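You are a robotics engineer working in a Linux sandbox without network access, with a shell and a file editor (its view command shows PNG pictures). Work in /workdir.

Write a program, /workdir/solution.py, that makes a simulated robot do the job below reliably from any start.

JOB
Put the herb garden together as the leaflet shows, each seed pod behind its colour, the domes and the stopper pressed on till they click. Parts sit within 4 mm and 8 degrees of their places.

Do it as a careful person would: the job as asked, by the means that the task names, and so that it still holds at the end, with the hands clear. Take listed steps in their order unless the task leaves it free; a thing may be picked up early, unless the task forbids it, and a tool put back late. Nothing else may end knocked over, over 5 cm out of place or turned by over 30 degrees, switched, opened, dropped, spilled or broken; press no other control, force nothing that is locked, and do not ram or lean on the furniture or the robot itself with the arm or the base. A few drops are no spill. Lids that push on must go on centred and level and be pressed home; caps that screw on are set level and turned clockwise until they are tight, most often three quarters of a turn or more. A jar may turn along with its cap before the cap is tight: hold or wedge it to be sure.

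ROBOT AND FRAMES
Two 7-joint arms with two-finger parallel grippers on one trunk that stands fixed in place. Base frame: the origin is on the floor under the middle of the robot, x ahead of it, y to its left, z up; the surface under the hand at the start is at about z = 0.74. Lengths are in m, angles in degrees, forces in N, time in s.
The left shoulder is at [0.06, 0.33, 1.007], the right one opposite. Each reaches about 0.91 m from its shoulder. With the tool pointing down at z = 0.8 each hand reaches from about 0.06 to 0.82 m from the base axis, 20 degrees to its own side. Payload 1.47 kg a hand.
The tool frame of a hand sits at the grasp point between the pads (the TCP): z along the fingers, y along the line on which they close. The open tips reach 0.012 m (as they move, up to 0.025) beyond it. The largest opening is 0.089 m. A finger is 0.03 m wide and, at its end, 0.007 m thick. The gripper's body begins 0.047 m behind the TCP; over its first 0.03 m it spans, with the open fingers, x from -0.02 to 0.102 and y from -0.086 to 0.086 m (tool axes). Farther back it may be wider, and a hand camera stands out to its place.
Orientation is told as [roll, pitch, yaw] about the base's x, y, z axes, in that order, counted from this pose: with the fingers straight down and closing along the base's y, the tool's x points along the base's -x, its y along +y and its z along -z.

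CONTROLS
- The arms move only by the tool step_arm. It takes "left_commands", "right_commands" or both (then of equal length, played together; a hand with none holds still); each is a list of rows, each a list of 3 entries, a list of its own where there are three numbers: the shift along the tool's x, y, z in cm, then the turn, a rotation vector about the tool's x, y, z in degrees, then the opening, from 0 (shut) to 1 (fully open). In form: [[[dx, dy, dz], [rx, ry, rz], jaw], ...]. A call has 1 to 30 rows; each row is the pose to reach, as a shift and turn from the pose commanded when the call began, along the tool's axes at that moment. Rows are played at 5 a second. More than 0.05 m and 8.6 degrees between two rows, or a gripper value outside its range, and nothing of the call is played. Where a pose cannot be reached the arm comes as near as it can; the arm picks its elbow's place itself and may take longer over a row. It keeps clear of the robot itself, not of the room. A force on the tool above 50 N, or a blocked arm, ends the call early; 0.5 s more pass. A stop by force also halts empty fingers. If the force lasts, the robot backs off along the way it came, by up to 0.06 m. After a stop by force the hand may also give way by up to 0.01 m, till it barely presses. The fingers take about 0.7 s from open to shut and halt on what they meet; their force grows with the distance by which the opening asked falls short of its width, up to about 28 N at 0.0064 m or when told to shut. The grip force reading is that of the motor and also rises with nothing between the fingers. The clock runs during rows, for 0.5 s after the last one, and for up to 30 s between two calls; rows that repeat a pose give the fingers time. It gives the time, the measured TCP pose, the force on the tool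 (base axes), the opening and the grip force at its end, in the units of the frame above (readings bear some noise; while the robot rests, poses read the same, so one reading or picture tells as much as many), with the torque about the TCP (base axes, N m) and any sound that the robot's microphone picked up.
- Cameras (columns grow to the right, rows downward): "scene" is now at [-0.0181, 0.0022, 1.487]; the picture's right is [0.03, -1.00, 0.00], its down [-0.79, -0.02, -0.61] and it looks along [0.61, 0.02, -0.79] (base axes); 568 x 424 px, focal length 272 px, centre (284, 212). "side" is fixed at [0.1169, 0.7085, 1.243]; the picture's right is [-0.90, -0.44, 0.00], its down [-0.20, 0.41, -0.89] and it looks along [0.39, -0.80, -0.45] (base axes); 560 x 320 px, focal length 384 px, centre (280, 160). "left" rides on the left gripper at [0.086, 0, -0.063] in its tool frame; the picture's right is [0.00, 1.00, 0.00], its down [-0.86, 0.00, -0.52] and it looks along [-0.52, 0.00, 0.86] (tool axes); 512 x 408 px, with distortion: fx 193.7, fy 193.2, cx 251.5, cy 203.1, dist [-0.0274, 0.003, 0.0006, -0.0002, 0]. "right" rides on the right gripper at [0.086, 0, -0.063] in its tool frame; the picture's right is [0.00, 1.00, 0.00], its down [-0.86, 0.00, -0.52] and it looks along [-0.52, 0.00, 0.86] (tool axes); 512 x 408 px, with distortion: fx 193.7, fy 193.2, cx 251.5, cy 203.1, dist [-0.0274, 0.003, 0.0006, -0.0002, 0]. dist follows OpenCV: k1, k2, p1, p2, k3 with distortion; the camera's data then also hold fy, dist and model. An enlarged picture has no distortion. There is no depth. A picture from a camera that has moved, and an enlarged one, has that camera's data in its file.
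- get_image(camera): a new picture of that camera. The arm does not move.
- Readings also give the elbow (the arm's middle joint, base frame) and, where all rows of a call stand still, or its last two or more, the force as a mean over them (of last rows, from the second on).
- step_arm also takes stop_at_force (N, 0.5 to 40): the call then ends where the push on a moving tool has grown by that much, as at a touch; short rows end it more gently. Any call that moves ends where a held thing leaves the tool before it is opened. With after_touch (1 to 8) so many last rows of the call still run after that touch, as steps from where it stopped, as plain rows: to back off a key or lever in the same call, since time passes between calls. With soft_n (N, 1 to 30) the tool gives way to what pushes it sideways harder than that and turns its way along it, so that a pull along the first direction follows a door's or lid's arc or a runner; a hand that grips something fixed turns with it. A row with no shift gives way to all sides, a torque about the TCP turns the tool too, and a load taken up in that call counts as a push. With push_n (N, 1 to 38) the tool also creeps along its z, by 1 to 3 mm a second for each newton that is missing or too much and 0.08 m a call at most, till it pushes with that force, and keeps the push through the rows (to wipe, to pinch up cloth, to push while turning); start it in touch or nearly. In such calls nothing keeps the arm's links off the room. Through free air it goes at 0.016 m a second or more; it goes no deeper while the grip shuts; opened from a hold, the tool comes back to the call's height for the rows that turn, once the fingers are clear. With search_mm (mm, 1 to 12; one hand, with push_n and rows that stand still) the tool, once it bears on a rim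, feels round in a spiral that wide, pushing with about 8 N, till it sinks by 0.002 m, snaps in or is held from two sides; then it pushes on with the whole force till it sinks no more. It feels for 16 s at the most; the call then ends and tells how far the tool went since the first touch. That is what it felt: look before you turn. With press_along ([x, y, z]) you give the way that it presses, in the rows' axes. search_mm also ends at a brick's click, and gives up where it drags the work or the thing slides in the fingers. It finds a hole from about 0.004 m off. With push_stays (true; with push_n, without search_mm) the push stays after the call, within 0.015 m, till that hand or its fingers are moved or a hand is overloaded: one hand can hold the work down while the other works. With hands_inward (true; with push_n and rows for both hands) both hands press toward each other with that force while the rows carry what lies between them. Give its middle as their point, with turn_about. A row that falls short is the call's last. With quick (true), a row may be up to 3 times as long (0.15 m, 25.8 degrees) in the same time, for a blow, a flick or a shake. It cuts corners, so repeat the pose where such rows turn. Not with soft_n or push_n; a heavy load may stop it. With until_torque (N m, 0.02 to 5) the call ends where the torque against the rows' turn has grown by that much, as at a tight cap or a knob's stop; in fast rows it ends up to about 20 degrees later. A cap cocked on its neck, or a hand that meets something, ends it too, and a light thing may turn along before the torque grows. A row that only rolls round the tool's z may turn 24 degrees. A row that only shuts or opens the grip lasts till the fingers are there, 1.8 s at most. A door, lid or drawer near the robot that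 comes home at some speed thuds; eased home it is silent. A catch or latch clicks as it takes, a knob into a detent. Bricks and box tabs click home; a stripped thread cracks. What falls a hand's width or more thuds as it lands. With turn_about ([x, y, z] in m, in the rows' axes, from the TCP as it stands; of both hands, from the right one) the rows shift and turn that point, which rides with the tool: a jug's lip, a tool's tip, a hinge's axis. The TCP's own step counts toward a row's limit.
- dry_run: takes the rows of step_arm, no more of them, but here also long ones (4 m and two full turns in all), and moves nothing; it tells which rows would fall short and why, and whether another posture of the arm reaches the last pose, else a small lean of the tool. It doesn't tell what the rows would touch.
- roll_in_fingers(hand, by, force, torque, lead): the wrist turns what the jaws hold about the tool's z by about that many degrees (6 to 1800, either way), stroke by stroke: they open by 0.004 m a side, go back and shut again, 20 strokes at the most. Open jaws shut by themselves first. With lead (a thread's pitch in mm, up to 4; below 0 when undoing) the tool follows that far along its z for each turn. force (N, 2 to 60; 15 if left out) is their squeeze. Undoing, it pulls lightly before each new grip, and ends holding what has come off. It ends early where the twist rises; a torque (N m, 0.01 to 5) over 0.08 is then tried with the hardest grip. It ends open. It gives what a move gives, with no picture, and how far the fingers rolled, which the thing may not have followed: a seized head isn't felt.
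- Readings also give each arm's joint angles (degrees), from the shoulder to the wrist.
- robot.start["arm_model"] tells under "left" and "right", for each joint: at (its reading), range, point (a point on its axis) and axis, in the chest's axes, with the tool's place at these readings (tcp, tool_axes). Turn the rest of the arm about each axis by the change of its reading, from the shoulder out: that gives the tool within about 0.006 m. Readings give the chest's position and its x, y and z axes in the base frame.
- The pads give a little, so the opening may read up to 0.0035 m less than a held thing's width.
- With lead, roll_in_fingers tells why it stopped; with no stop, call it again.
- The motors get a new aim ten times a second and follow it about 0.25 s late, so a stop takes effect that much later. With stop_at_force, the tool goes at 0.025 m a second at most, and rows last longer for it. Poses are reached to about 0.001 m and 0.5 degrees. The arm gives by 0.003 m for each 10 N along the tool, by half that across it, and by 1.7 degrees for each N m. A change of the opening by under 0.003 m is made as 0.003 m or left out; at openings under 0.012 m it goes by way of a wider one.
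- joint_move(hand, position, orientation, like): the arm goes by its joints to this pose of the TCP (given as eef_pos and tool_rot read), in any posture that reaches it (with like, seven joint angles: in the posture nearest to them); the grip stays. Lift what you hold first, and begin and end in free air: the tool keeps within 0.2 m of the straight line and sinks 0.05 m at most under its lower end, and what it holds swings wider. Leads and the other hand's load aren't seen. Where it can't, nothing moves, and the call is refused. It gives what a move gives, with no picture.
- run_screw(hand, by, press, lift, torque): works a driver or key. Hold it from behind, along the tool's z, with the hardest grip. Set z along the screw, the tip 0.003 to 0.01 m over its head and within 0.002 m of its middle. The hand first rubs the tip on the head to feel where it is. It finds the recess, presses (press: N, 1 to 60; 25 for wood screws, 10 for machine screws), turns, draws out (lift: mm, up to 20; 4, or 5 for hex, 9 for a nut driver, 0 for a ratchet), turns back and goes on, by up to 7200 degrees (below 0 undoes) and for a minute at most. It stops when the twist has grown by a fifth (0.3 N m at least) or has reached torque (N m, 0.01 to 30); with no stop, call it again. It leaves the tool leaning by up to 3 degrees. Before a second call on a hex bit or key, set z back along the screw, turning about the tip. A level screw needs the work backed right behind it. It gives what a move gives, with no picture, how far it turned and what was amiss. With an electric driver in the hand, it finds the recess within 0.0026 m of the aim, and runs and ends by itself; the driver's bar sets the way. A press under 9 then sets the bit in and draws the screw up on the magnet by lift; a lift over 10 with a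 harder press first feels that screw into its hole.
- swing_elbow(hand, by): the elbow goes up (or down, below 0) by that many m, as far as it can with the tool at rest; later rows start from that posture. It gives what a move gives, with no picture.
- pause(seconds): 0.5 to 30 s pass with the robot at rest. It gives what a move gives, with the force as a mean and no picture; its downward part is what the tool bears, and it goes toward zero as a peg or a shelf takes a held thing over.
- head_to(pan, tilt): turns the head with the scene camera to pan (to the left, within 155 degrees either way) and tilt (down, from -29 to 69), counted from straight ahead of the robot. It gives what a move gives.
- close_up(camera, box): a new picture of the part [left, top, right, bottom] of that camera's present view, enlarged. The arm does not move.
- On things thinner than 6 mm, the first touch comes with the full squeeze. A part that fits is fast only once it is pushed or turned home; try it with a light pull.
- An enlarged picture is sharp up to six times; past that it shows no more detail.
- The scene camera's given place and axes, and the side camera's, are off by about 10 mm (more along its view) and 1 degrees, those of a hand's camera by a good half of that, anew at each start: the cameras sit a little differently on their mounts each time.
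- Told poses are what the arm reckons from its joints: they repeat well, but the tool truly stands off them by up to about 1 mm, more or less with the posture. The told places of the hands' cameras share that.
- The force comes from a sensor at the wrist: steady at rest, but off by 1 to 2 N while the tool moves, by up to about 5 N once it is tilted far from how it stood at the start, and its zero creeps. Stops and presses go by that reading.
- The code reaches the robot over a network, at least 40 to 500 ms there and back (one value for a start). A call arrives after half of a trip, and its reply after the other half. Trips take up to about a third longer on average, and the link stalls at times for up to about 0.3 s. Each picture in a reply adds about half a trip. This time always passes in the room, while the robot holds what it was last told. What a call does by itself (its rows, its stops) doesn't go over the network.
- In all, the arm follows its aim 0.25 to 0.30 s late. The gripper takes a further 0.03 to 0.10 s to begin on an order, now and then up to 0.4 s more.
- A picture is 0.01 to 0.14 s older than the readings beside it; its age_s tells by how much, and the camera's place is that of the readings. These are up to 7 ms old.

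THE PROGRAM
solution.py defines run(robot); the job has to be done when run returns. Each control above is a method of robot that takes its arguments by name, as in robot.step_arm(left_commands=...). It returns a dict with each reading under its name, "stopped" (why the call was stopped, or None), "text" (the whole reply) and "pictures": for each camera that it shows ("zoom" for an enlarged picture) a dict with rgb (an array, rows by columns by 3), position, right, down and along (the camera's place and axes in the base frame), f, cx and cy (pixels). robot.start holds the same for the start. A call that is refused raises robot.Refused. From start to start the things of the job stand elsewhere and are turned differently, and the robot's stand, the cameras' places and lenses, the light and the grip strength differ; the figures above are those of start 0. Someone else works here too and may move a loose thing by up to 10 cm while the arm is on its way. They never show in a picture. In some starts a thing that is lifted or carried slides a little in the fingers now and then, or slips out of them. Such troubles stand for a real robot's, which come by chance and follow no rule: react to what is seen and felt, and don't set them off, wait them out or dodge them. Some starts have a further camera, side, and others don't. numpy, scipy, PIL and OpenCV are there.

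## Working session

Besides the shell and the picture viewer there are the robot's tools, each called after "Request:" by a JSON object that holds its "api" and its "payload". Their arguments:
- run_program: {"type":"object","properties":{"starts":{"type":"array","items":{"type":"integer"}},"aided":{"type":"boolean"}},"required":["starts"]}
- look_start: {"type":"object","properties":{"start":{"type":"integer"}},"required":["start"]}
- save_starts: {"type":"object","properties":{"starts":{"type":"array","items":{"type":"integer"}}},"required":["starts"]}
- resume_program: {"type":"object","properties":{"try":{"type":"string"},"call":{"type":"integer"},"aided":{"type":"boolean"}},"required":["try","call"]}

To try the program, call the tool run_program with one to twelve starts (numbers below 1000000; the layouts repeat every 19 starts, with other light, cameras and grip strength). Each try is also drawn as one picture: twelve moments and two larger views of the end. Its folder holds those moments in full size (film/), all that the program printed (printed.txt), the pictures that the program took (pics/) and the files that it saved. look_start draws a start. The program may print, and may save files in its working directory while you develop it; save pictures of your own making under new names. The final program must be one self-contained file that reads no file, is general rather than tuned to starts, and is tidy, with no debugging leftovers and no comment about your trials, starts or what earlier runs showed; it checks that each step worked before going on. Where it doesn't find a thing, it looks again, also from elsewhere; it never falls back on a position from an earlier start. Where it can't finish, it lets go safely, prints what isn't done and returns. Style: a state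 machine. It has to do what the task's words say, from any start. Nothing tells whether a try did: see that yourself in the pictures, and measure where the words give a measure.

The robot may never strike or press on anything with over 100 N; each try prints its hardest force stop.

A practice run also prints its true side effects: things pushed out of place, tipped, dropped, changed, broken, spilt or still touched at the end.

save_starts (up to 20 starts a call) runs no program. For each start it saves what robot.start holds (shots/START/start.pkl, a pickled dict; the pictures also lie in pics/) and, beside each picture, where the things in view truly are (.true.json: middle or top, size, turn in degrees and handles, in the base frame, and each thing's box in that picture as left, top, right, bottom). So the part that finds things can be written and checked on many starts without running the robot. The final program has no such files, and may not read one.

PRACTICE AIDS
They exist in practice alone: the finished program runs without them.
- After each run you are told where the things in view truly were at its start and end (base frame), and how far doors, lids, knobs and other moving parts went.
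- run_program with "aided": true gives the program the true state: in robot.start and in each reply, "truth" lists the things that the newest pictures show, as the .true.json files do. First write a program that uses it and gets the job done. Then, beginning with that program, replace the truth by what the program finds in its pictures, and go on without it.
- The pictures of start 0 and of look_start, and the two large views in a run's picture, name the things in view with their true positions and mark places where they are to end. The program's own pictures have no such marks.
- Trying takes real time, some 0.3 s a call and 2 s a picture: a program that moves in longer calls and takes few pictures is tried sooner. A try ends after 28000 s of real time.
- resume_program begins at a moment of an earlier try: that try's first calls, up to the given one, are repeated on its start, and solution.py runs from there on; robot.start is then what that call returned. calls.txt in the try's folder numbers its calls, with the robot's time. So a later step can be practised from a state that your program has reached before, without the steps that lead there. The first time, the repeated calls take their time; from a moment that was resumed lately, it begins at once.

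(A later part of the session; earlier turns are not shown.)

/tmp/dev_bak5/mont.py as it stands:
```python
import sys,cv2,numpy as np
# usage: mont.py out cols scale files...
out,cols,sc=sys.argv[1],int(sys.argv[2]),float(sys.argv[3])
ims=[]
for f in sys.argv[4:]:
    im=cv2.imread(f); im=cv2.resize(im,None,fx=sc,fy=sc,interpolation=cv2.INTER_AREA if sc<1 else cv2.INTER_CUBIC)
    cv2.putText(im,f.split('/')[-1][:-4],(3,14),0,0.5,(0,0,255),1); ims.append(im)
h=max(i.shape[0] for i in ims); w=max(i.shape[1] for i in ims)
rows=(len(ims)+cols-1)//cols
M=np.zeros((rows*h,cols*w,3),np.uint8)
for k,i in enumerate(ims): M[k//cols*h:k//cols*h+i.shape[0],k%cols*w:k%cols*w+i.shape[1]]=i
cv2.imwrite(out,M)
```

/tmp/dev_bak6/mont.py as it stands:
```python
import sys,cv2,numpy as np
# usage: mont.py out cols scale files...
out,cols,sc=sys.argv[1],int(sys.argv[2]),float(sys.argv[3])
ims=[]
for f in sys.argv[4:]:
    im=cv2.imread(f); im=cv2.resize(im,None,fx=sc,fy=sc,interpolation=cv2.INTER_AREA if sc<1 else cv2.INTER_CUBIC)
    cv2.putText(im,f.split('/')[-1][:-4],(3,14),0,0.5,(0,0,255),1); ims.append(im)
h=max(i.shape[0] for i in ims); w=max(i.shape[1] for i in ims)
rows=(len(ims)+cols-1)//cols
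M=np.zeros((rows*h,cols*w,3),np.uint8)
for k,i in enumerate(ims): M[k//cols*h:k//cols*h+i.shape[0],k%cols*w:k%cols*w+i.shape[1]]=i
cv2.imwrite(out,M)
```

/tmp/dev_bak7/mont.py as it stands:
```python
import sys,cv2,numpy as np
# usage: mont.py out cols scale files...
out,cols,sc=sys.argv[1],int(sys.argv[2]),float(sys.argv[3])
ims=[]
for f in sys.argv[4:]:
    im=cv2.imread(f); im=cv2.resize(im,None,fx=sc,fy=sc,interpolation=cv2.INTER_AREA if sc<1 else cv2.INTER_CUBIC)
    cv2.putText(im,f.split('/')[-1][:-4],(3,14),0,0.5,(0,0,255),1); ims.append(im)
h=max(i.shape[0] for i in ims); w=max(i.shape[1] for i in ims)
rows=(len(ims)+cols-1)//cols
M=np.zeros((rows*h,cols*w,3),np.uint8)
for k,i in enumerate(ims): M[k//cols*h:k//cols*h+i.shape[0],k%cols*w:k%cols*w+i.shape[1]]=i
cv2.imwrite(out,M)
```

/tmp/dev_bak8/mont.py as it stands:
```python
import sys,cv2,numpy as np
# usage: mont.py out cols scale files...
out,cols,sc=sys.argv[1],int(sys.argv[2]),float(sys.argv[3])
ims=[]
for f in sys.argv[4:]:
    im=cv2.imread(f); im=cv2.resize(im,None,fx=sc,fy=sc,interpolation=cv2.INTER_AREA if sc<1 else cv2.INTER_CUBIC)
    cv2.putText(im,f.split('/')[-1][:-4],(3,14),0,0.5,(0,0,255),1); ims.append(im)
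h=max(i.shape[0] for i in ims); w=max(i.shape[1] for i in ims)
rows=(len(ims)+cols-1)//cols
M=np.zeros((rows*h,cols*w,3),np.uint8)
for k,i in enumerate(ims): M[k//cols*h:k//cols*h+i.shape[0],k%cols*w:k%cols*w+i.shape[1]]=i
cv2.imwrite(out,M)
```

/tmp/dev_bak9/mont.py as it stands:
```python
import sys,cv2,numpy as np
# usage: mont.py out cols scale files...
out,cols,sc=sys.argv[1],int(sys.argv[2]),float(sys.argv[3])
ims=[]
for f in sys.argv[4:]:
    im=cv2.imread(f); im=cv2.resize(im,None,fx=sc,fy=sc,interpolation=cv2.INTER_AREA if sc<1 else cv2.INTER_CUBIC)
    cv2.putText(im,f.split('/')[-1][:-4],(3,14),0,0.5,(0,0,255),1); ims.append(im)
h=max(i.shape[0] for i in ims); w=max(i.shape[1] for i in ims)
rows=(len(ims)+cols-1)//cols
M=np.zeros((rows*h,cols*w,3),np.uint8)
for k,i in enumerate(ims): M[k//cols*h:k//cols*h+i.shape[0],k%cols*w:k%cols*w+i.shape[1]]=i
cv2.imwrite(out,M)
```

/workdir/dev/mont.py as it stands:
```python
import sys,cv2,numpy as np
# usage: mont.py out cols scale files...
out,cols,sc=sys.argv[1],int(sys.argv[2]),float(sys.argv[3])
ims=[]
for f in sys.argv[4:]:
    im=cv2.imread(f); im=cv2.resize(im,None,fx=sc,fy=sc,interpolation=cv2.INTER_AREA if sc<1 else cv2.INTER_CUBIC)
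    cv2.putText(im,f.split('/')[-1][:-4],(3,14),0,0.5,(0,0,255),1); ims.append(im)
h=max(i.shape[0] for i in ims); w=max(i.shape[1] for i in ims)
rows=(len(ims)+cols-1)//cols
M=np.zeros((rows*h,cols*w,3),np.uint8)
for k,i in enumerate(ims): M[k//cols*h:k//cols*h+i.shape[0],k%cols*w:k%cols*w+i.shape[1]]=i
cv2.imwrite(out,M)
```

Request:
{"api": "run_program", "payload": {"starts": [100,101,102,103,104,105,106,107]}}

```text
start 100: the program ran to its end; ended at 699 s after 426 calls; force stops 0; side effects: none; picture: runs/039_start100/film.png
truly, at the start (base frame, m): herb garden tank middle [0.534, 0.027, 0.775], turned -38.0 degrees; filter cartridge middle [0.637, 0.425, 0.77], turned -89.0 degrees; grow deck middle [0.526, 0.291, 0.76], turned 1.0 degrees; net basket middle [0.41, 0.423, 0.766], turned -89.0 degrees; basil seed pod middle [0.41, -0.305, 0.772], turned -90.0 degrees; net basket middle [0.486, 0.424, 0.766], turned -89.0 degrees; chive seed pod middle [0.41, -0.18, 0.772], turned -90.0 degrees; net basket middle [0.562, 0.425, 0.766], turned -89.0 degrees; thyme seed pod middle [0.41, -0.242, 0.772], turned -90.0 degrees; lamp post middle [0.532, -0.387, 0.752], turned -90.0 degrees; grow lamp middle [0.562, -0.296, 0.761], turned 180.0 degrees; sprouting dome middle [0.654, -0.177, 0.761], turned -90.0 degrees; sprouting dome middle [0.58, -0.168, 0.761], turned -54.0 degrees; sprouting dome middle [0.487, -0.177, 0.761], turned -90.0 degrees; filler stopper middle [0.48, -0.333, 0.755], turned -90.0 degrees; brown parts tray middle [0.525, 0.346, 0.747], turned -89.0 degrees
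truly, at the end (base frame, m): herb garden tank middle [0.54, 0.028, 0.775], turned -37.0 degrees; filter cartridge middle [0.516, 0.057, 0.773], turned 144.0 degrees; grow deck middle [0.532, 0.017, 0.818], turned -37.0 degrees; net basket middle [0.585, -0.037, 0.804], turned -142.0 degrees; basil seed pod middle [0.466, 0.054, 0.814], turned -52.0 degrees; net basket middle [0.466, 0.054, 0.804], turned -128.0 degrees; chive seed pod middle [0.526, 0.009, 0.814], turned -97.0 degrees; net basket middle [0.526, 0.009, 0.804], turned -126.0 degrees; thyme seed pod middle [0.585, -0.036, 0.814], turned -66.0 degrees; lamp post middle [0.575, 0.075, 0.865], turned 143.0 degrees; grow lamp middle [0.548, 0.038, 0.949], turned -37.0 degrees; sprouting dome middle [0.526, 0.009, 0.834], turned -52.0 degrees; sprouting dome middle [0.585, -0.037, 0.834], turned -46.0 degrees; sprouting dome middle [0.466, 0.054, 0.834], turned -67.0 degrees; filler stopper middle [0.64, -0.026, 0.817], turned -8.0 degrees; brown parts tray middle [0.525, 0.346, 0.747], turned -89.0 degrees
[378] refused joint_move it found no way there; nothing moved
[423] The herb garden is put together.

start 101: the program ran to its end; ended at 713 s after 428 calls; force stops 0; side effects: none; picture: runs/039_start101/film.png
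truly, at the start (base frame, m): herb garden tank middle [0.546, -0.108, 0.775], turned -12.0 degrees; filter cartridge middle [0.634, 0.275, 0.77], turned -90.0 degrees; grow deck middle [0.521, 0.143, 0.76], turned 0.0 degrees; net basket middle [0.407, 0.276, 0.766], turned -90.0 degrees; basil seed pod middle [0.387, -0.413, 0.772], turned -88.0 degrees; net basket middle [0.483, 0.276, 0.766], turned -90.0 degrees; chive seed pod middle [0.383, -0.288, 0.772], turned -88.0 degrees; net basket middle [0.559, 0.275, 0.766], turned -90.0 degrees; thyme seed pod middle [0.385, -0.35, 0.772], turned -88.0 degrees; lamp post middle [0.511, -0.492, 0.752], turned -88.0 degrees; grow lamp middle [0.538, -0.4, 0.761], turned -178.0 degrees; sprouting dome middle [0.627, -0.278, 0.761], turned -88.0 degrees; sprouting dome middle [0.55, -0.28, 0.761], turned -88.0 degrees; sprouting dome middle [0.46, -0.283, 0.761], turned -88.0 degrees; filler stopper middle [0.458, -0.439, 0.755], turned -88.0 degrees; brown parts tray middle [0.508, -0.38, 0.747], turned -88.0 degrees
truly, at the end (base frame, m): herb garden tank middle [0.556, -0.107, 0.775], turned -11.0 degrees; filter cartridge middle [0.522, -0.092, 0.773], turned -177.0 degrees; grow deck middle [0.553, -0.12, 0.818], turned -11.0 degrees; net basket middle [0.624, -0.145, 0.804], turned -116.0 degrees; basil seed pod middle [0.477, -0.115, 0.814], turned -54.0 degrees; net basket middle [0.477, -0.115, 0.804], turned -102.0 degrees; chive seed pod middle [0.55, -0.13, 0.814], turned -9.0 degrees; net basket middle [0.55, -0.13, 0.804], turned -132.0 degrees; thyme seed pod middle [0.623, -0.144, 0.814], turned -39.0 degrees; lamp post middle [0.568, -0.049, 0.865], turned -11.0 degrees; grow lamp middle [0.559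, -0.095, 0.948], turned -11.0 degrees; sprouting dome middle [0.624, -0.145, 0.834], turned -84.0 degrees; sprouting dome middle [0.55, -0.13, 0.834], turned -69.0 degrees; sprouting dome middle [0.477, -0.115, 0.834], turned -69.0 degrees; filler stopper middle [0.669, -0.112, 0.817], turned -100.0 degrees; brown parts tray middle [0.508, -0.38, 0.747], turned -88.0 degrees
[426] The herb garden is put together.

start 102: the program ran to its end; ended at 633 s after 418 calls; force stops 0; side effects: none; picture: runs/039_start102/film.png
truly, at the start (base frame, m): herb garden tank middle [0.593, 0.018, 0.775], turned 178.0 degrees; filter cartridge middle [0.686, 0.397, 0.77], turned -96.0 degrees; grow deck middle [0.562, 0.276, 0.76], turned -6.0 degrees; net basket middle [0.461, 0.42, 0.766], turned -96.0 degrees; basil seed pod middle [0.441, -0.308, 0.772], turned -90.0 degrees; net basket middle [0.536, 0.412, 0.766], turned -96.0 degrees; chive seed pod middle [0.441, -0.183, 0.772], turned -90.0 degrees; net basket middle [0.612, 0.404, 0.766], turned -96.0 degrees; thyme seed pod middle [0.441, -0.245, 0.772], turned -90.0 degrees; lamp post middle [0.564, -0.389, 0.752], turned -90.0 degrees; grow lamp middle [0.593, -0.298, 0.761], turned -180.0 degrees; sprouting dome middle [0.685, -0.178, 0.761], turned -90.0 degrees; sprouting dome middle [0.608, -0.179, 0.761], turned -90.0 degrees; sprouting dome middle [0.518, -0.179, 0.761], turned -90.0 degrees; filler stopper middle [0.512, -0.335, 0.755], turned -90.0 degrees; brown parts tray middle [0.567, 0.331, 0.747], turned -96.0 degrees
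truly, at the end (base frame, m): herb garden tank middle [0.6, 0.016, 0.775], turned 178.0 degrees; filter cartridge middle [0.638, 0.006, 0.773], turned -127.0 degrees; grow deck middle [0.6, 0.029, 0.818], turned 178.0 degrees; net basket middle [0.599, 0.038, 0.804], turned -159.0 degrees; basil seed pod middle [0.675, 0.037, 0.814], turned -62.0 degrees; net basket middle [0.525, 0.041, 0.804], turned -130.0 degrees; chive seed pod middle [0.599, 0.038, 0.814], turned -62.0 degrees; net basket middle [0.674, 0.036, 0.804], turned -111.0 degrees; thyme seed pod middle [0.524, 0.041, 0.814], turned -63.0 degrees; lamp post middle [0.598, -0.043, 0.865], turned 178.0 degrees; grow lamp middle [0.6, 0.004, 0.948], turned 178.0 degrees; sprouting dome middle [0.599, 0.038, 0.834], turned -61.0 degrees; sprouting dome middle [0.525, 0.041, 0.834], turned -61.0 degrees; sprouting dome middle [0.674, 0.036, 0.834], turned -62.0 degrees; filler stopper middle [0.487, 0.002, 0.817], turned -125.0 degrees; brown parts tray middle [0.567, 0.331, 0.747], turned -96.0 degrees
[374] refused joint_move it found no way there; nothing moved
[374] refused joint_move it found no way there; nothing moved
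[414] The herb garden is put together.

start 103: the program ran to its end; ended at 741 s after 458 calls; force stops 0; side effects: none; picture: runs/039_start103/film.png
truly, at the start (base frame, m): herb garden tank middle [0.559, -0.004, 0.775], turned 173.0 degrees; filter cartridge middle [0.643, 0.341, 0.77], turned -88.0 degrees; grow deck middle [0.536, 0.204, 0.76], turned 2.0 degrees; net basket middle [0.416, 0.333, 0.766], turned -88.0 degrees; basil seed pod middle [0.412, -0.446, 0.772], turned -82.0 degrees; net basket middle [0.492, 0.335, 0.766], turned -88.0 degrees; chive seed pod middle [0.395, -0.322, 0.772], turned -82.0 degrees; net basket middle [0.568, 0.338, 0.766], turned -88.0 degrees; thyme seed pod middle [0.404, -0.383, 0.772], turned -82.0 degrees; lamp post middle [0.544, -0.51, 0.752], turned -82.0 degrees; grow lamp middle [0.562, -0.416, 0.761], turned -172.0 degrees; sprouting dome middle [0.643, -0.277, 0.761], turned 104.0 degrees; sprouting dome middle [0.56, -0.296, 0.761], turned -82.0 degrees; sprouting dome middle [0.471, -0.308, 0.761], turned -82.0 degrees; filler stopper middle [0.485, -0.464, 0.755], turned -82.0 degrees; brown parts tray middle [0.534, 0.259, 0.747], turned -88.0 degrees
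truly, at the end (base frame, m): herb garden tank middle [0.567, -0.005, 0.775], turned 172.0 degrees; filter cartridge middle [0.604, -0.018, 0.773], turned 8.0 degrees; grow deck middle [0.569, 0.008, 0.818], turned 173.0 degrees; net basket middle [0.496, 0.027, 0.804], turned -125.0 degrees; basil seed pod middle [0.643, 0.008, 0.814], turned 15.0 degrees; net basket middle [0.57, 0.017, 0.804], turned -173.0 degrees; chive seed pod middle [0.57, 0.018, 0.814], turned -120.0 degrees; net basket middle [0.644, 0.008, 0.804], turned -125.0 degrees; thyme seed pod middle [0.496, 0.028, 0.814], turned -30.0 degrees; lamp post middle [0.559, -0.063, 0.865], turned 172.0 degrees; grow lamp middle [0.565, -0.017, 0.948], turned 172.0 degrees; sprouting dome middle [0.644, 0.008, 0.834], turned 126.0 degrees; sprouting dome middle [0.496, 0.027, 0.834], turned -45.0 degrees; sprouting dome middle [0.57, 0.017, 0.834], turned -60.0 degrees; filler stopper middle [0.454, -0.008, 0.817], turned -119.0 degrees; brown parts tray middle [0.529, -0.399, 0.747], turned -82.0 degrees
[66] filter: the fingers met something on their way down
[412] refused joint_move it found no way there; nothing moved
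[455] The herb garden is put together.

start 104: the program ran to its end; ended at 831 s after 447 calls; force stops 0; side effects: none; picture: runs/039_start104/film.png
truly, at the start (base frame, m): herb garden tank middle [0.549, 0.069, 0.775], turned -16.0 degrees; filter cartridge middle [0.702, 0.443, 0.77], turned -90.0 degrees; grow deck middle [0.589, 0.311, 0.76], turned 0.0 degrees; net basket middle [0.475, 0.445, 0.766], turned -90.0 degrees; basil seed pod middle [0.467, -0.292, 0.772], turned -89.0 degrees; net basket middle [0.551, 0.444, 0.766], turned -90.0 degrees; chive seed pod middle [0.464, -0.167, 0.772], turned -89.0 degrees; net basket middle [0.627, 0.444, 0.766], turned -90.0 degrees; thyme seed pod middle [0.465, -0.229, 0.772], turned -89.0 degrees; lamp post middle [0.59, -0.372, 0.752], turned -89.0 degrees; grow lamp middle [0.618, -0.28, 0.761], turned -179.0 degrees; sprouting dome middle [0.708, -0.16, 0.761], turned -89.0 degrees; sprouting dome middle [0.631, -0.161, 0.761], turned -89.0 degrees; sprouting dome middle [0.558, -0.163, 0.761], turned -72.0 degrees; filler stopper middle [0.537, -0.319, 0.755], turned -89.0 degrees; brown parts tray middle [0.588, -0.26, 0.747], turned -89.0 degrees
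truly, at the end (base frame, m): herb garden tank middle [0.556, 0.072, 0.775], turned -15.0 degrees; filter cartridge middle [0.523, 0.089, 0.773], turned -106.0 degrees; grow deck middle [0.553, 0.058, 0.818], turned -15.0 degrees; net basket middle [0.477, 0.068, 0.804], turned -105.0 degrees; basil seed pod middle [0.477, 0.068, 0.814], turned -44.0 degrees; net basket middle [0.549, 0.048, 0.804], turned 180.0 degrees; chive seed pod middle [0.549, 0.049, 0.814], turned -90.0 degrees; net basket middle [0.622, 0.028, 0.804], turned -135.0 degrees; thyme seed pod middle [0.622, 0.028, 0.814], turned -59.0 degrees; lamp post middle [0.572, 0.128, 0.865], turned 165.0 degrees; grow lamp middle [0.56, 0.083, 0.949], turned -15.0 degrees; sprouting dome middle [0.622, 0.028, 0.834], turned -74.0 degrees; sprouting dome middle [0.477, 0.068, 0.834], turned -60.0 degrees; sprouting dome middle [0.549, 0.048, 0.834], turned -58.0 degrees; filler stopper middle [0.669, 0.059, 0.817], turned -150.0 degrees; brown parts tray middle [0.589, 0.366, 0.747], turned -90.0 degrees
[183] thyme basket: the part is not where it was
[397] refused joint_move it found no way there; nothing moved
[397] refused joint_move it found no way there; nothing moved
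[443] The herb garden is put together.

start 105: the program ran to its end; ended at 702 s after 421 calls; force stops 0; side effects: none; picture: runs/039_start105/film.png
truly, at the start (base frame, m): herb garden tank middle [0.524, -0.078, 0.775], turned 10.0 degrees; filter cartridge middle [0.642, 0.295, 0.77], turned -93.0 degrees; grow deck middle [0.523, 0.168, 0.76], turned -3.0 degrees; net basket middle [0.415, 0.307, 0.766], turned -93.0 degrees; basil seed pod middle [0.398, -0.417, 0.772], turned -89.0 degrees; net basket middle [0.491, 0.303, 0.766], turned -93.0 degrees; chive seed pod middle [0.395, -0.292, 0.772], turned -89.0 degrees; net basket middle [0.567, 0.299, 0.766], turned -93.0 degrees; thyme seed pod middle [0.396, -0.354, 0.772], turned -89.0 degrees; lamp post middle [0.522, -0.497, 0.752], turned -89.0 degrees; grow lamp middle [0.55, -0.405, 0.761], turned -179.0 degrees; sprouting dome middle [0.655, -0.301, 0.761], turned -3.0 degrees; sprouting dome middle [0.562, -0.286, 0.761], turned -89.0 degrees; sprouting dome middle [0.472, -0.288, 0.761], turned -89.0 degrees; filler stopper middle [0.468, -0.444, 0.755], turned -89.0 degrees; brown parts tray middle [0.526, 0.223, 0.747], turned -93.0 degrees
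truly, at the end (base frame, m): herb garden tank middle [0.531, -0.076, 0.775], turned 10.0 degrees; filter cartridge middle [0.493, -0.074, 0.773], turned -144.0 degrees; grow deck middle [0.533, -0.09, 0.818], turned 10.0 degrees; net basket middle [0.608, -0.088, 0.804], turned 135.0 degrees; basil seed pod middle [0.46, -0.112, 0.814], turned -46.0 degrees; net basket middle [0.534, -0.101, 0.804], turned -144.0 degrees; chive seed pod middle [0.534, -0.101, 0.814], turned -94.0 degrees; net basket middle [0.46, -0.113, 0.804], turned -158.0 degrees; thyme seed pod middle [0.607, -0.089, 0.814], turned -63.0 degrees; lamp post middle [0.521, -0.018, 0.865], turned 10.0 degrees; grow lamp middle [0.529, -0.064, 0.948], turned 10.0 degrees; sprouting dome middle [0.608, -0.088, 0.834], turned 22.0 degrees; sprouting dome middle [0.46, -0.113, 0.834], turned -64.0 degrees; sprouting dome middle [0.534, -0.101, 0.834], turned -64.0 degrees; filler stopper middle [0.638, -0.04, 0.817], turned -79.0 degrees; brown parts tray middle [0.519, -0.385, 0.747], turned -89.0 degrees
[419] The herb garden is put together.

start 106: the program ran to its end; ended at 698 s after 453 calls; force stops 0; side effects: none; picture: runs/039_start106/film.png
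truly, at the start (base frame, m): herb garden tank middle [0.508, 0.042, 0.775], turned 142.0 degrees; filter cartridge middle [0.619, 0.428, 0.77], turned -88.0 degrees; grow deck middle [0.511, 0.292, 0.76], turned 2.0 degrees; net basket middle [0.392, 0.421, 0.766], turned -88.0 degrees; basil seed pod middle [0.406, -0.306, 0.772], turned -90.0 degrees; net basket middle [0.468, 0.424, 0.766], turned -88.0 degrees; chive seed pod middle [0.405, -0.181, 0.772], turned -90.0 degrees; net basket middle [0.544, 0.426, 0.766], turned -88.0 degrees; thyme seed pod middle [0.405, -0.243, 0.772], turned -90.0 degrees; lamp post middle [0.528, -0.388, 0.752], turned -90.0 degrees; grow lamp middle [0.558, -0.296, 0.761], turned -180.0 degrees; sprouting dome middle [0.649, -0.177, 0.761], turned -90.0 degrees; sprouting dome middle [0.572, -0.177, 0.761], turned -90.0 degrees; sprouting dome middle [0.463, -0.181, 0.761], turned -24.0 degrees; filler stopper middle [0.476, -0.334, 0.755], turned -90.0 degrees; brown parts tray middle [0.528, -0.276, 0.747], turned -90.0 degrees
truly, at the end (base frame, m): herb garden tank middle [0.513, 0.043, 0.775], turned 141.0 degrees; filter cartridge middle [0.537, 0.012, 0.773], turned -33.0 degrees; grow deck middle [0.522, 0.053, 0.818], turned 141.0 degrees; net basket middle [0.47, 0.109, 0.804], turned -130.0 degrees; basil seed pod middle [0.586, 0.013, 0.814], turned -37.0 degrees; net basket middle [0.527, 0.06, 0.804], turned -171.0 degrees; chive seed pod middle [0.527, 0.06, 0.814], turned -95.0 degrees; net basket middle [0.587, 0.013, 0.804], turned -112.0 degrees; thyme seed pod middle [0.47, 0.109, 0.814], turned -56.0 degrees; lamp post middle [0.475, -0.003, 0.865], turned 141.0 degrees; grow lamp middle [0.505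, 0.033, 0.948], turned 141.0 degrees; sprouting dome middle [0.47, 0.109, 0.834], turned -54.0 degrees; sprouting dome middle [0.527, 0.06, 0.834], turned -66.0 degrees; sprouting dome middle [0.587, 0.013, 0.834], turned -19.0 degrees; filler stopper middle [0.415, 0.099, 0.817], turned -7.0 degrees; brown parts tray middle [0.51, 0.347, 0.747], turned -88.0 degrees
[140] basil basket: the part is not where it was
[451] The herb garden is put together.

start 107: the program ran to its end; ended at 817 s after 479 calls; force stops 0; side effects: none; picture: runs/039_start107/film.png
truly, at the start (base frame, m): herb garden tank middle [0.522, 0.006, 0.775], turned 9.0 degrees; filter cartridge middle [0.634, 0.384, 0.77], turned -87.0 degrees; grow deck middle [0.528, 0.246, 0.76], turned 3.0 degrees; net basket middle [0.407, 0.373, 0.766], turned -87.0 degrees; basil seed pod middle [0.384, -0.291, 0.772], turned -90.0 degrees; net basket middle [0.483, 0.377, 0.766], turned -87.0 degrees; chive seed pod middle [0.384, -0.166, 0.772], turned -90.0 degrees; net basket middle [0.559, 0.38, 0.766], turned -87.0 degrees; thyme seed pod middle [0.384, -0.228, 0.772], turned -90.0 degrees; lamp post middle [0.506, -0.373, 0.752], turned -90.0 degrees; grow lamp middle [0.536, -0.282, 0.761], turned 180.0 degrees; sprouting dome middle [0.628, -0.164, 0.761], turned -90.0 degrees; sprouting dome middle [0.551, -0.163, 0.761], turned -90.0 degrees; sprouting dome middle [0.461, -0.163, 0.761], turned -90.0 degrees; filler stopper middle [0.454, -0.319, 0.755], turned -90.0 degrees; brown parts tray middle [0.506, -0.261, 0.747], turned -90.0 degrees
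truly, at the end (base frame, m): herb garden tank middle [0.53, 0.008, 0.775], turned 9.0 degrees; filter cartridge middle [0.492, 0.01, 0.773], turned -154.0 degrees; grow deck middle [0.531, -0.006, 0.818], turned 9.0 degrees; net basket middle [0.606, -0.004, 0.804], turned -131.0 degrees; basil seed pod middle [0.457, -0.027, 0.814], turned -71.0 degrees; net basket middle [0.458, -0.027, 0.804], turned -174.0 degrees; chive seed pod middle [0.532, -0.016, 0.814], turned -63.0 degrees; net basket middle [0.532, -0.016, 0.804], turned -129.0 degrees; thyme seed pod middle [0.605, -0.005, 0.814], turned -51.0 degrees; lamp post middle [0.521, 0.066, 0.865], turned -171.0 degrees; grow lamp middle [0.53, 0.02, 0.948], turned 9.0 degrees; sprouting dome middle [0.606, -0.004, 0.834], turned -81.0 degrees; sprouting dome middle [0.532, -0.016, 0.834], turned -127.0 degrees; sprouting dome middle [0.458, -0.027, 0.834], turned -82.0 degrees; filler stopper middle [0.637, 0.042, 0.817], turned -97.0 degrees; brown parts tray middle [0.526, 0.301, 0.747], turned -87.0 degrees
[292] chive dome: the part is not where it was
[444] lamp: the part does not go in
[461] lamp: the part does not go in
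[477] The herb garden is put together.
```

```bash
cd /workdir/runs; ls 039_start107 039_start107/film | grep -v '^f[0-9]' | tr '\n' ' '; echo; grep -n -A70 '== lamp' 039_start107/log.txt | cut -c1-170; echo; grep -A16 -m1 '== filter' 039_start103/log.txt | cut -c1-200
```

```text
039_start107: calls.txt film film.png log.txt pics printed.txt solution.py trace.pkl  039_start107/film: 00_0s.png 01_27s.png 02_66s.png 03_90s.png 04_142s.png 05_198s.png 06_253s.png 07_353s.png 08_437s.png 09_553s.png 10_760s.png 11_817s.png 
401:  == lamp right at [ 536.95 -281.7   761.64] heading -0 lean 0
402-    421 approach LAMP    q0.92 n199 d[-0.67  0.59 -0.51  0.    0.   -0.01]
403-    421 approach LAMP    q0.93 n200 d[-0.51  0.56 -0.29 -0.18  0.1   0.05]
404-    421 approach LAMP    q0.38 n167 d[-0.73  0.65 -0.25 -0.    0.    0.43]
405-    423 grasp    lower False -> 0.2 F[ 0.  -0.3 -0.5]
406-    424 grasp    LAMP    q0.80 n175 d[ 0.22  0.08  0.26  0.    0.   -0.07]
407-    424 grasp    LAMP    q0.81 n176 d[ 0.16  0.18  0.16 -0.01 -0.14 -0.19]
408-    424 grasp    LAMP    q0.28 n174 d[-0.33  0.41 -0.03 -0.    0.   -0.04]
409-    427 grasp    lift True dF[ 0.   0.2 -1.3]
410-    call 427 width 26.7
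411-    call 430 place heading -171 lean 0 [  39.   28.    3.   67.   -1.   84. -147.]
412-    431 align    LAMP    q0.81 n161 d[-0.32  0.06 -0.78  0.05 -0.01 -0.06]
413-    431 align    LAMP    q0.81 n161 d[-0.38  0.07 -0.84  0.09 -0.06 -0.1 ]
414-    431 align    LAMP    q0.81 n162 d[-0.45  0.08 -0.89  0.11 -0.14 -0.15]
415-    431 align    POST    q0.67 n74 d[-0.81 -1.57 -0.13  0.22 -0.16  0.05]
416-    434 align    LAMP    q0.83 n194 d[ 0.53 -0.27 -2.77 -0.03  0.04  0.15]
417-    434 align    LAMP    q0.85 n193 d[ 0.55 -0.29 -2.99 -0.14  0.81  0.23]
418-    434 align    LAMP    q0.84 n194 d[ 0.59 -0.3  -3.01 -0.18  1.04  0.28]
419-    434 align    POST    q0.80 n136 d[ 2.61 -0.87 -0.    0.13  0.16  0.03]
420-    436 align    LAMP    q0.86 n193 d[-0.04  0.12 -0.04 -0.05  0.03 -0.12]
421-    436 align    LAMP    q0.86 n195 d[-0.01  0.13 -0.22 -0.16  0.67 -0.07]
422-    436 align    LAMP    q0.86 n195 d[ 0.    0.13 -0.21 -0.21  0.75 -0.08]
423-    436 align    POST    q0.61 n249 d[-0.71 -1.79  0.5   0.3   0.49 -0.28]
424-    438 align    LAMP    q0.85 n194 d[-0.11  0.11 -0.34 -0.03  0.02 -0.03]
425-    438 align    LAMP    q0.85 n195 d[-0.07  0.1  -0.46 -0.1   0.52  0.03]
426-    438 align    LAMP    q0.85 n195 d[-0.06  0.11 -0.47 -0.14  0.63  0.04]
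427-    438 align    POST    q0.77 n306 d[ 2.7  -0.98 -0.    0.13  0.52  0.01]
428-    440 insert   lower True -> 33.9 F[ 0.3 -0.4 -0.8]
429-    442 insert   press 5 idle[ 0.3 -0.2 -1.9] moved[0.  0.5 0. ] F[ 0.1 -0.3 -0.7]
430-    444 insert   lift True dF[-0.1 -0.1  0. ]
431-lamp: the part does not go in
432-[444 768s cpu120] recover
433-    call 447 place heading -171 lean 0 [  38.   28.    4.   67.   -2.   85. -148.]
434-    448 align    LAMP    q0.77 n166 d[-0.41  0.01 -0.76  0.04 -0.1   0.08]
435-    448 align    LAMP    q0.77 n166 d[-0.59  0.03 -0.85  0.09 -0.35 -0.07]
436-    448 align    LAMP    q0.78 n166 d[-0.66  0.06 -0.9   0.11 -0.45 -0.14]
437-    448 align    POST    q0.77 n73 d[ 1.4  -1.27  0.01  0.22  0.12  0.01]
438-    451 align    LAMP    q0.85 n195 d[ 0.31 -0.28  0.94 -0.1   0.01 -0.07]
439-    451 align    LAMP    q0.88 n192 d[ 0.19 -0.35  0.86 -0.36 -0.4   0.31]
440-    451 align    LAMP    q0.88 n192 d[ 0.31 -0.35  0.94 -0.49 -0.12  0.37]
441-    451 align    POST    q0.82 n145 d[ 2.73 -0.87 -0.    0.12  0.44  0.03]
442-    453 align    LAMP    q0.81 n193 d[ 0.02  0.18  0.11 -0.02  0.02  0.04]
443-    453 align    LAMP    q0.81 n194 d[ 0.06  0.17 -0.02 -0.08  0.5   0.09]
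444-    453 align    LAMP    q0.86 n192 d[ 0.    0.08 -0.14 -0.31  0.15  0.54]
445-    453 align    POST    q0.65 n261 d[-0.34 -1.69  0.18  0.54 -0.49 -0.01]
446-    455 align    LAMP    q0.87 n196 d[ 0.53 -0.   -0.01  0.01  0.04 -0.02]
447-    455 align    LAMP    q0.87 n198 d[ 0.52  0.   -0.22 -0.06  0.58 -0.  ]
448-    455 align    LAMP    q0.87 n198 d[ 0.54  0.   -0.22 -0.08  0.66  0.01]
449-    455 align    POST    q0.77 n301 d[ 2.95 -0.93 -0.    0.15  0.57  0.02]
450-    457 insert   lower True -> 34.2 F[ 0.  -0.3 -0.4]
451-    459 insert   press 5 idle[-0.2 -0.4 -1.9] moved[-0.1  0.  -0.1] F[ 0.1 -0.5 -0.4]
452-    461 insert   lift True dF[ 0.1 -0.1 -0.1]
453-lamp: the part does not go in
454-[461 791s cpu122] recover
455-    call 464 place heading -171 lean 0 [  38.   29.    5.   66.   -2.   85. -147.]
456-    465 align    LAMP    q0.78 n169 d[-0.75  0.04 -0.98  0.05 -0.08  0.07]
457-    465 align    LAMP    q0.78 n170 d[-0.89  0.06 -1.08  0.1  -0.28 -0.05]
458-    465 align    LAMP    q0.78 n169 d[-0.97  0.08 -1.17  0.14 -0.33 -0.09]
459-    465 align    POST    q0.71 n73 d[-0.68 -1.61 -0.08  0.14 -0.19 -0.28]
460-    468 align    LAMP    q0.85 n194 d[ 0.49 -0.49  1.06 -0.01  0.03 -0.05]
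461-    468 align    LAMP    q0.84 n194 d[ 0.53 -0.5   0.88 -0.07  0.58  0.01]
462-    468 align    LAMP    q0.88 n191 d[ 0.46 -0.57  0.85 -0.32  0.14  0.44]
463-    468 align    POST    q0.71 n145 d[ 2.85 -0.61 -0.    0.06  0.25  0.04]
464-    470 align    LAMP    q0.85 n191 d[-0.38  0.22 -0.18 -0.02  0.01 -0.01]
465-    470 align    LAMP    q0.84 n191 d[-0.37  0.22 -0.22 -0.08  0.24  0.  ]
466-    470 align    LAMP    q0.88 n188 d[-0.51  0.16 -0.29 -0.33 -0.37  0.38]
467-    470 align    POST    q0.65 n259 d[-0.62 -1.48  0.55  0.16  0.7  -0.03]
468-    472 align    LAMP    q0.84 n196 d[ 0.42  0.26  0.31 -0.02  0.04  0.12]
469-    472 align    LAMP    q0.85 n196 d[ 0.47  0.23  0.03 -0.09  0.93  0.22]
470-    472 align    LAMP    q0.86 n195 d[ 0.51  0.23 -0.01 -0.13  1.18  0.27]
471-    472 align    POST    q0.75 n307 d[ 2.62 -0.77 -0.    0.09  0.33  0.04]

  == filter left at [643.27 340.78 769.99] heading 0 lean 0
    64 approach FILTER  q0.70 n226 d[-1.07 -0.72  0.27  0.    0.    0.  ]
    64 approach FILTER  q0.71 n226 d[-0.99 -0.68  0.3   0.13 -0.16 -0.  ]
    64 approach FILTER  q0.71 n226 d[-1.07 -0.72  0.28  0.    0.    0.  ]
    66 grasp    lower True -> 15.3 F[-0.1 -0.3  0.6]
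filter: the fingers met something on their way down
[66 137s cpu53] recover
[68 140s cpu53] survey
    83 survey   DECK    q0.88 n478 d[-0.02 -0.18 -0.12  0.   -0.   -0.03]
    83 survey   LAMP    q0.71 n205 d[ 0.18 -0.02  0.2   0.    0.   -0.01]
    83 survey   POST    q0.51 n62 d[ 0.22 -0.21  0.07  0.    0.   -0.13]
    83 survey   FILTER  q0.21 n94 d[ 1.33  0.01  0.15  0.   -0.    0.  ]
    83 survey   BASKET  q0.59 n141 d[ 0.01 -0.03  0.23  0.    0.   -0.01]
    83 survey   BASKET  q0.60 n138 d[ 0.08  0.02  0.26 -0.    0.    0.  ]
    83 survey   BASKET  q0.55 n139 d[ 0.04  0.29  0.22 -0.    0.   -0.01]
    83 survey   POD     q0.78 n89 d[ 0.27 -0.17  0.12  0.    0.    0.01]
    83 survey   POD     q0.75 n97 d[ 0.24 -0.11  0.32  0.   -0.    0.  ]
```

View /workdir/runs/039_start107/film.png

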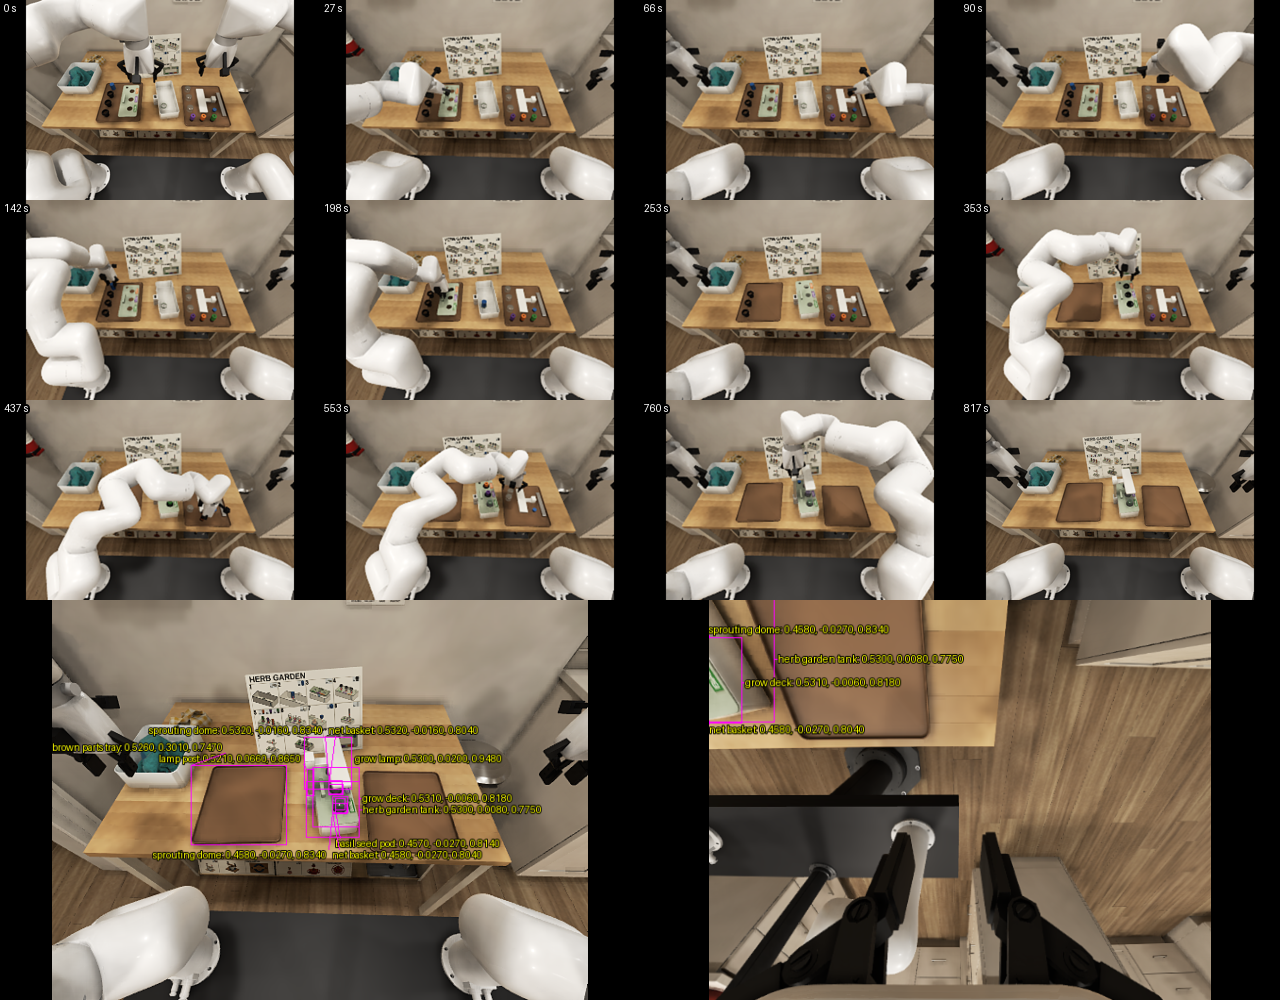

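```bash
cd /workdir/runs/039_start107; python ../../dev/mont.py /tmp/m.png 2 1.4 f431_align.jpg f434_align.jpg f436_align.jpg f438_align.jpg
```

```text
(no output)
```

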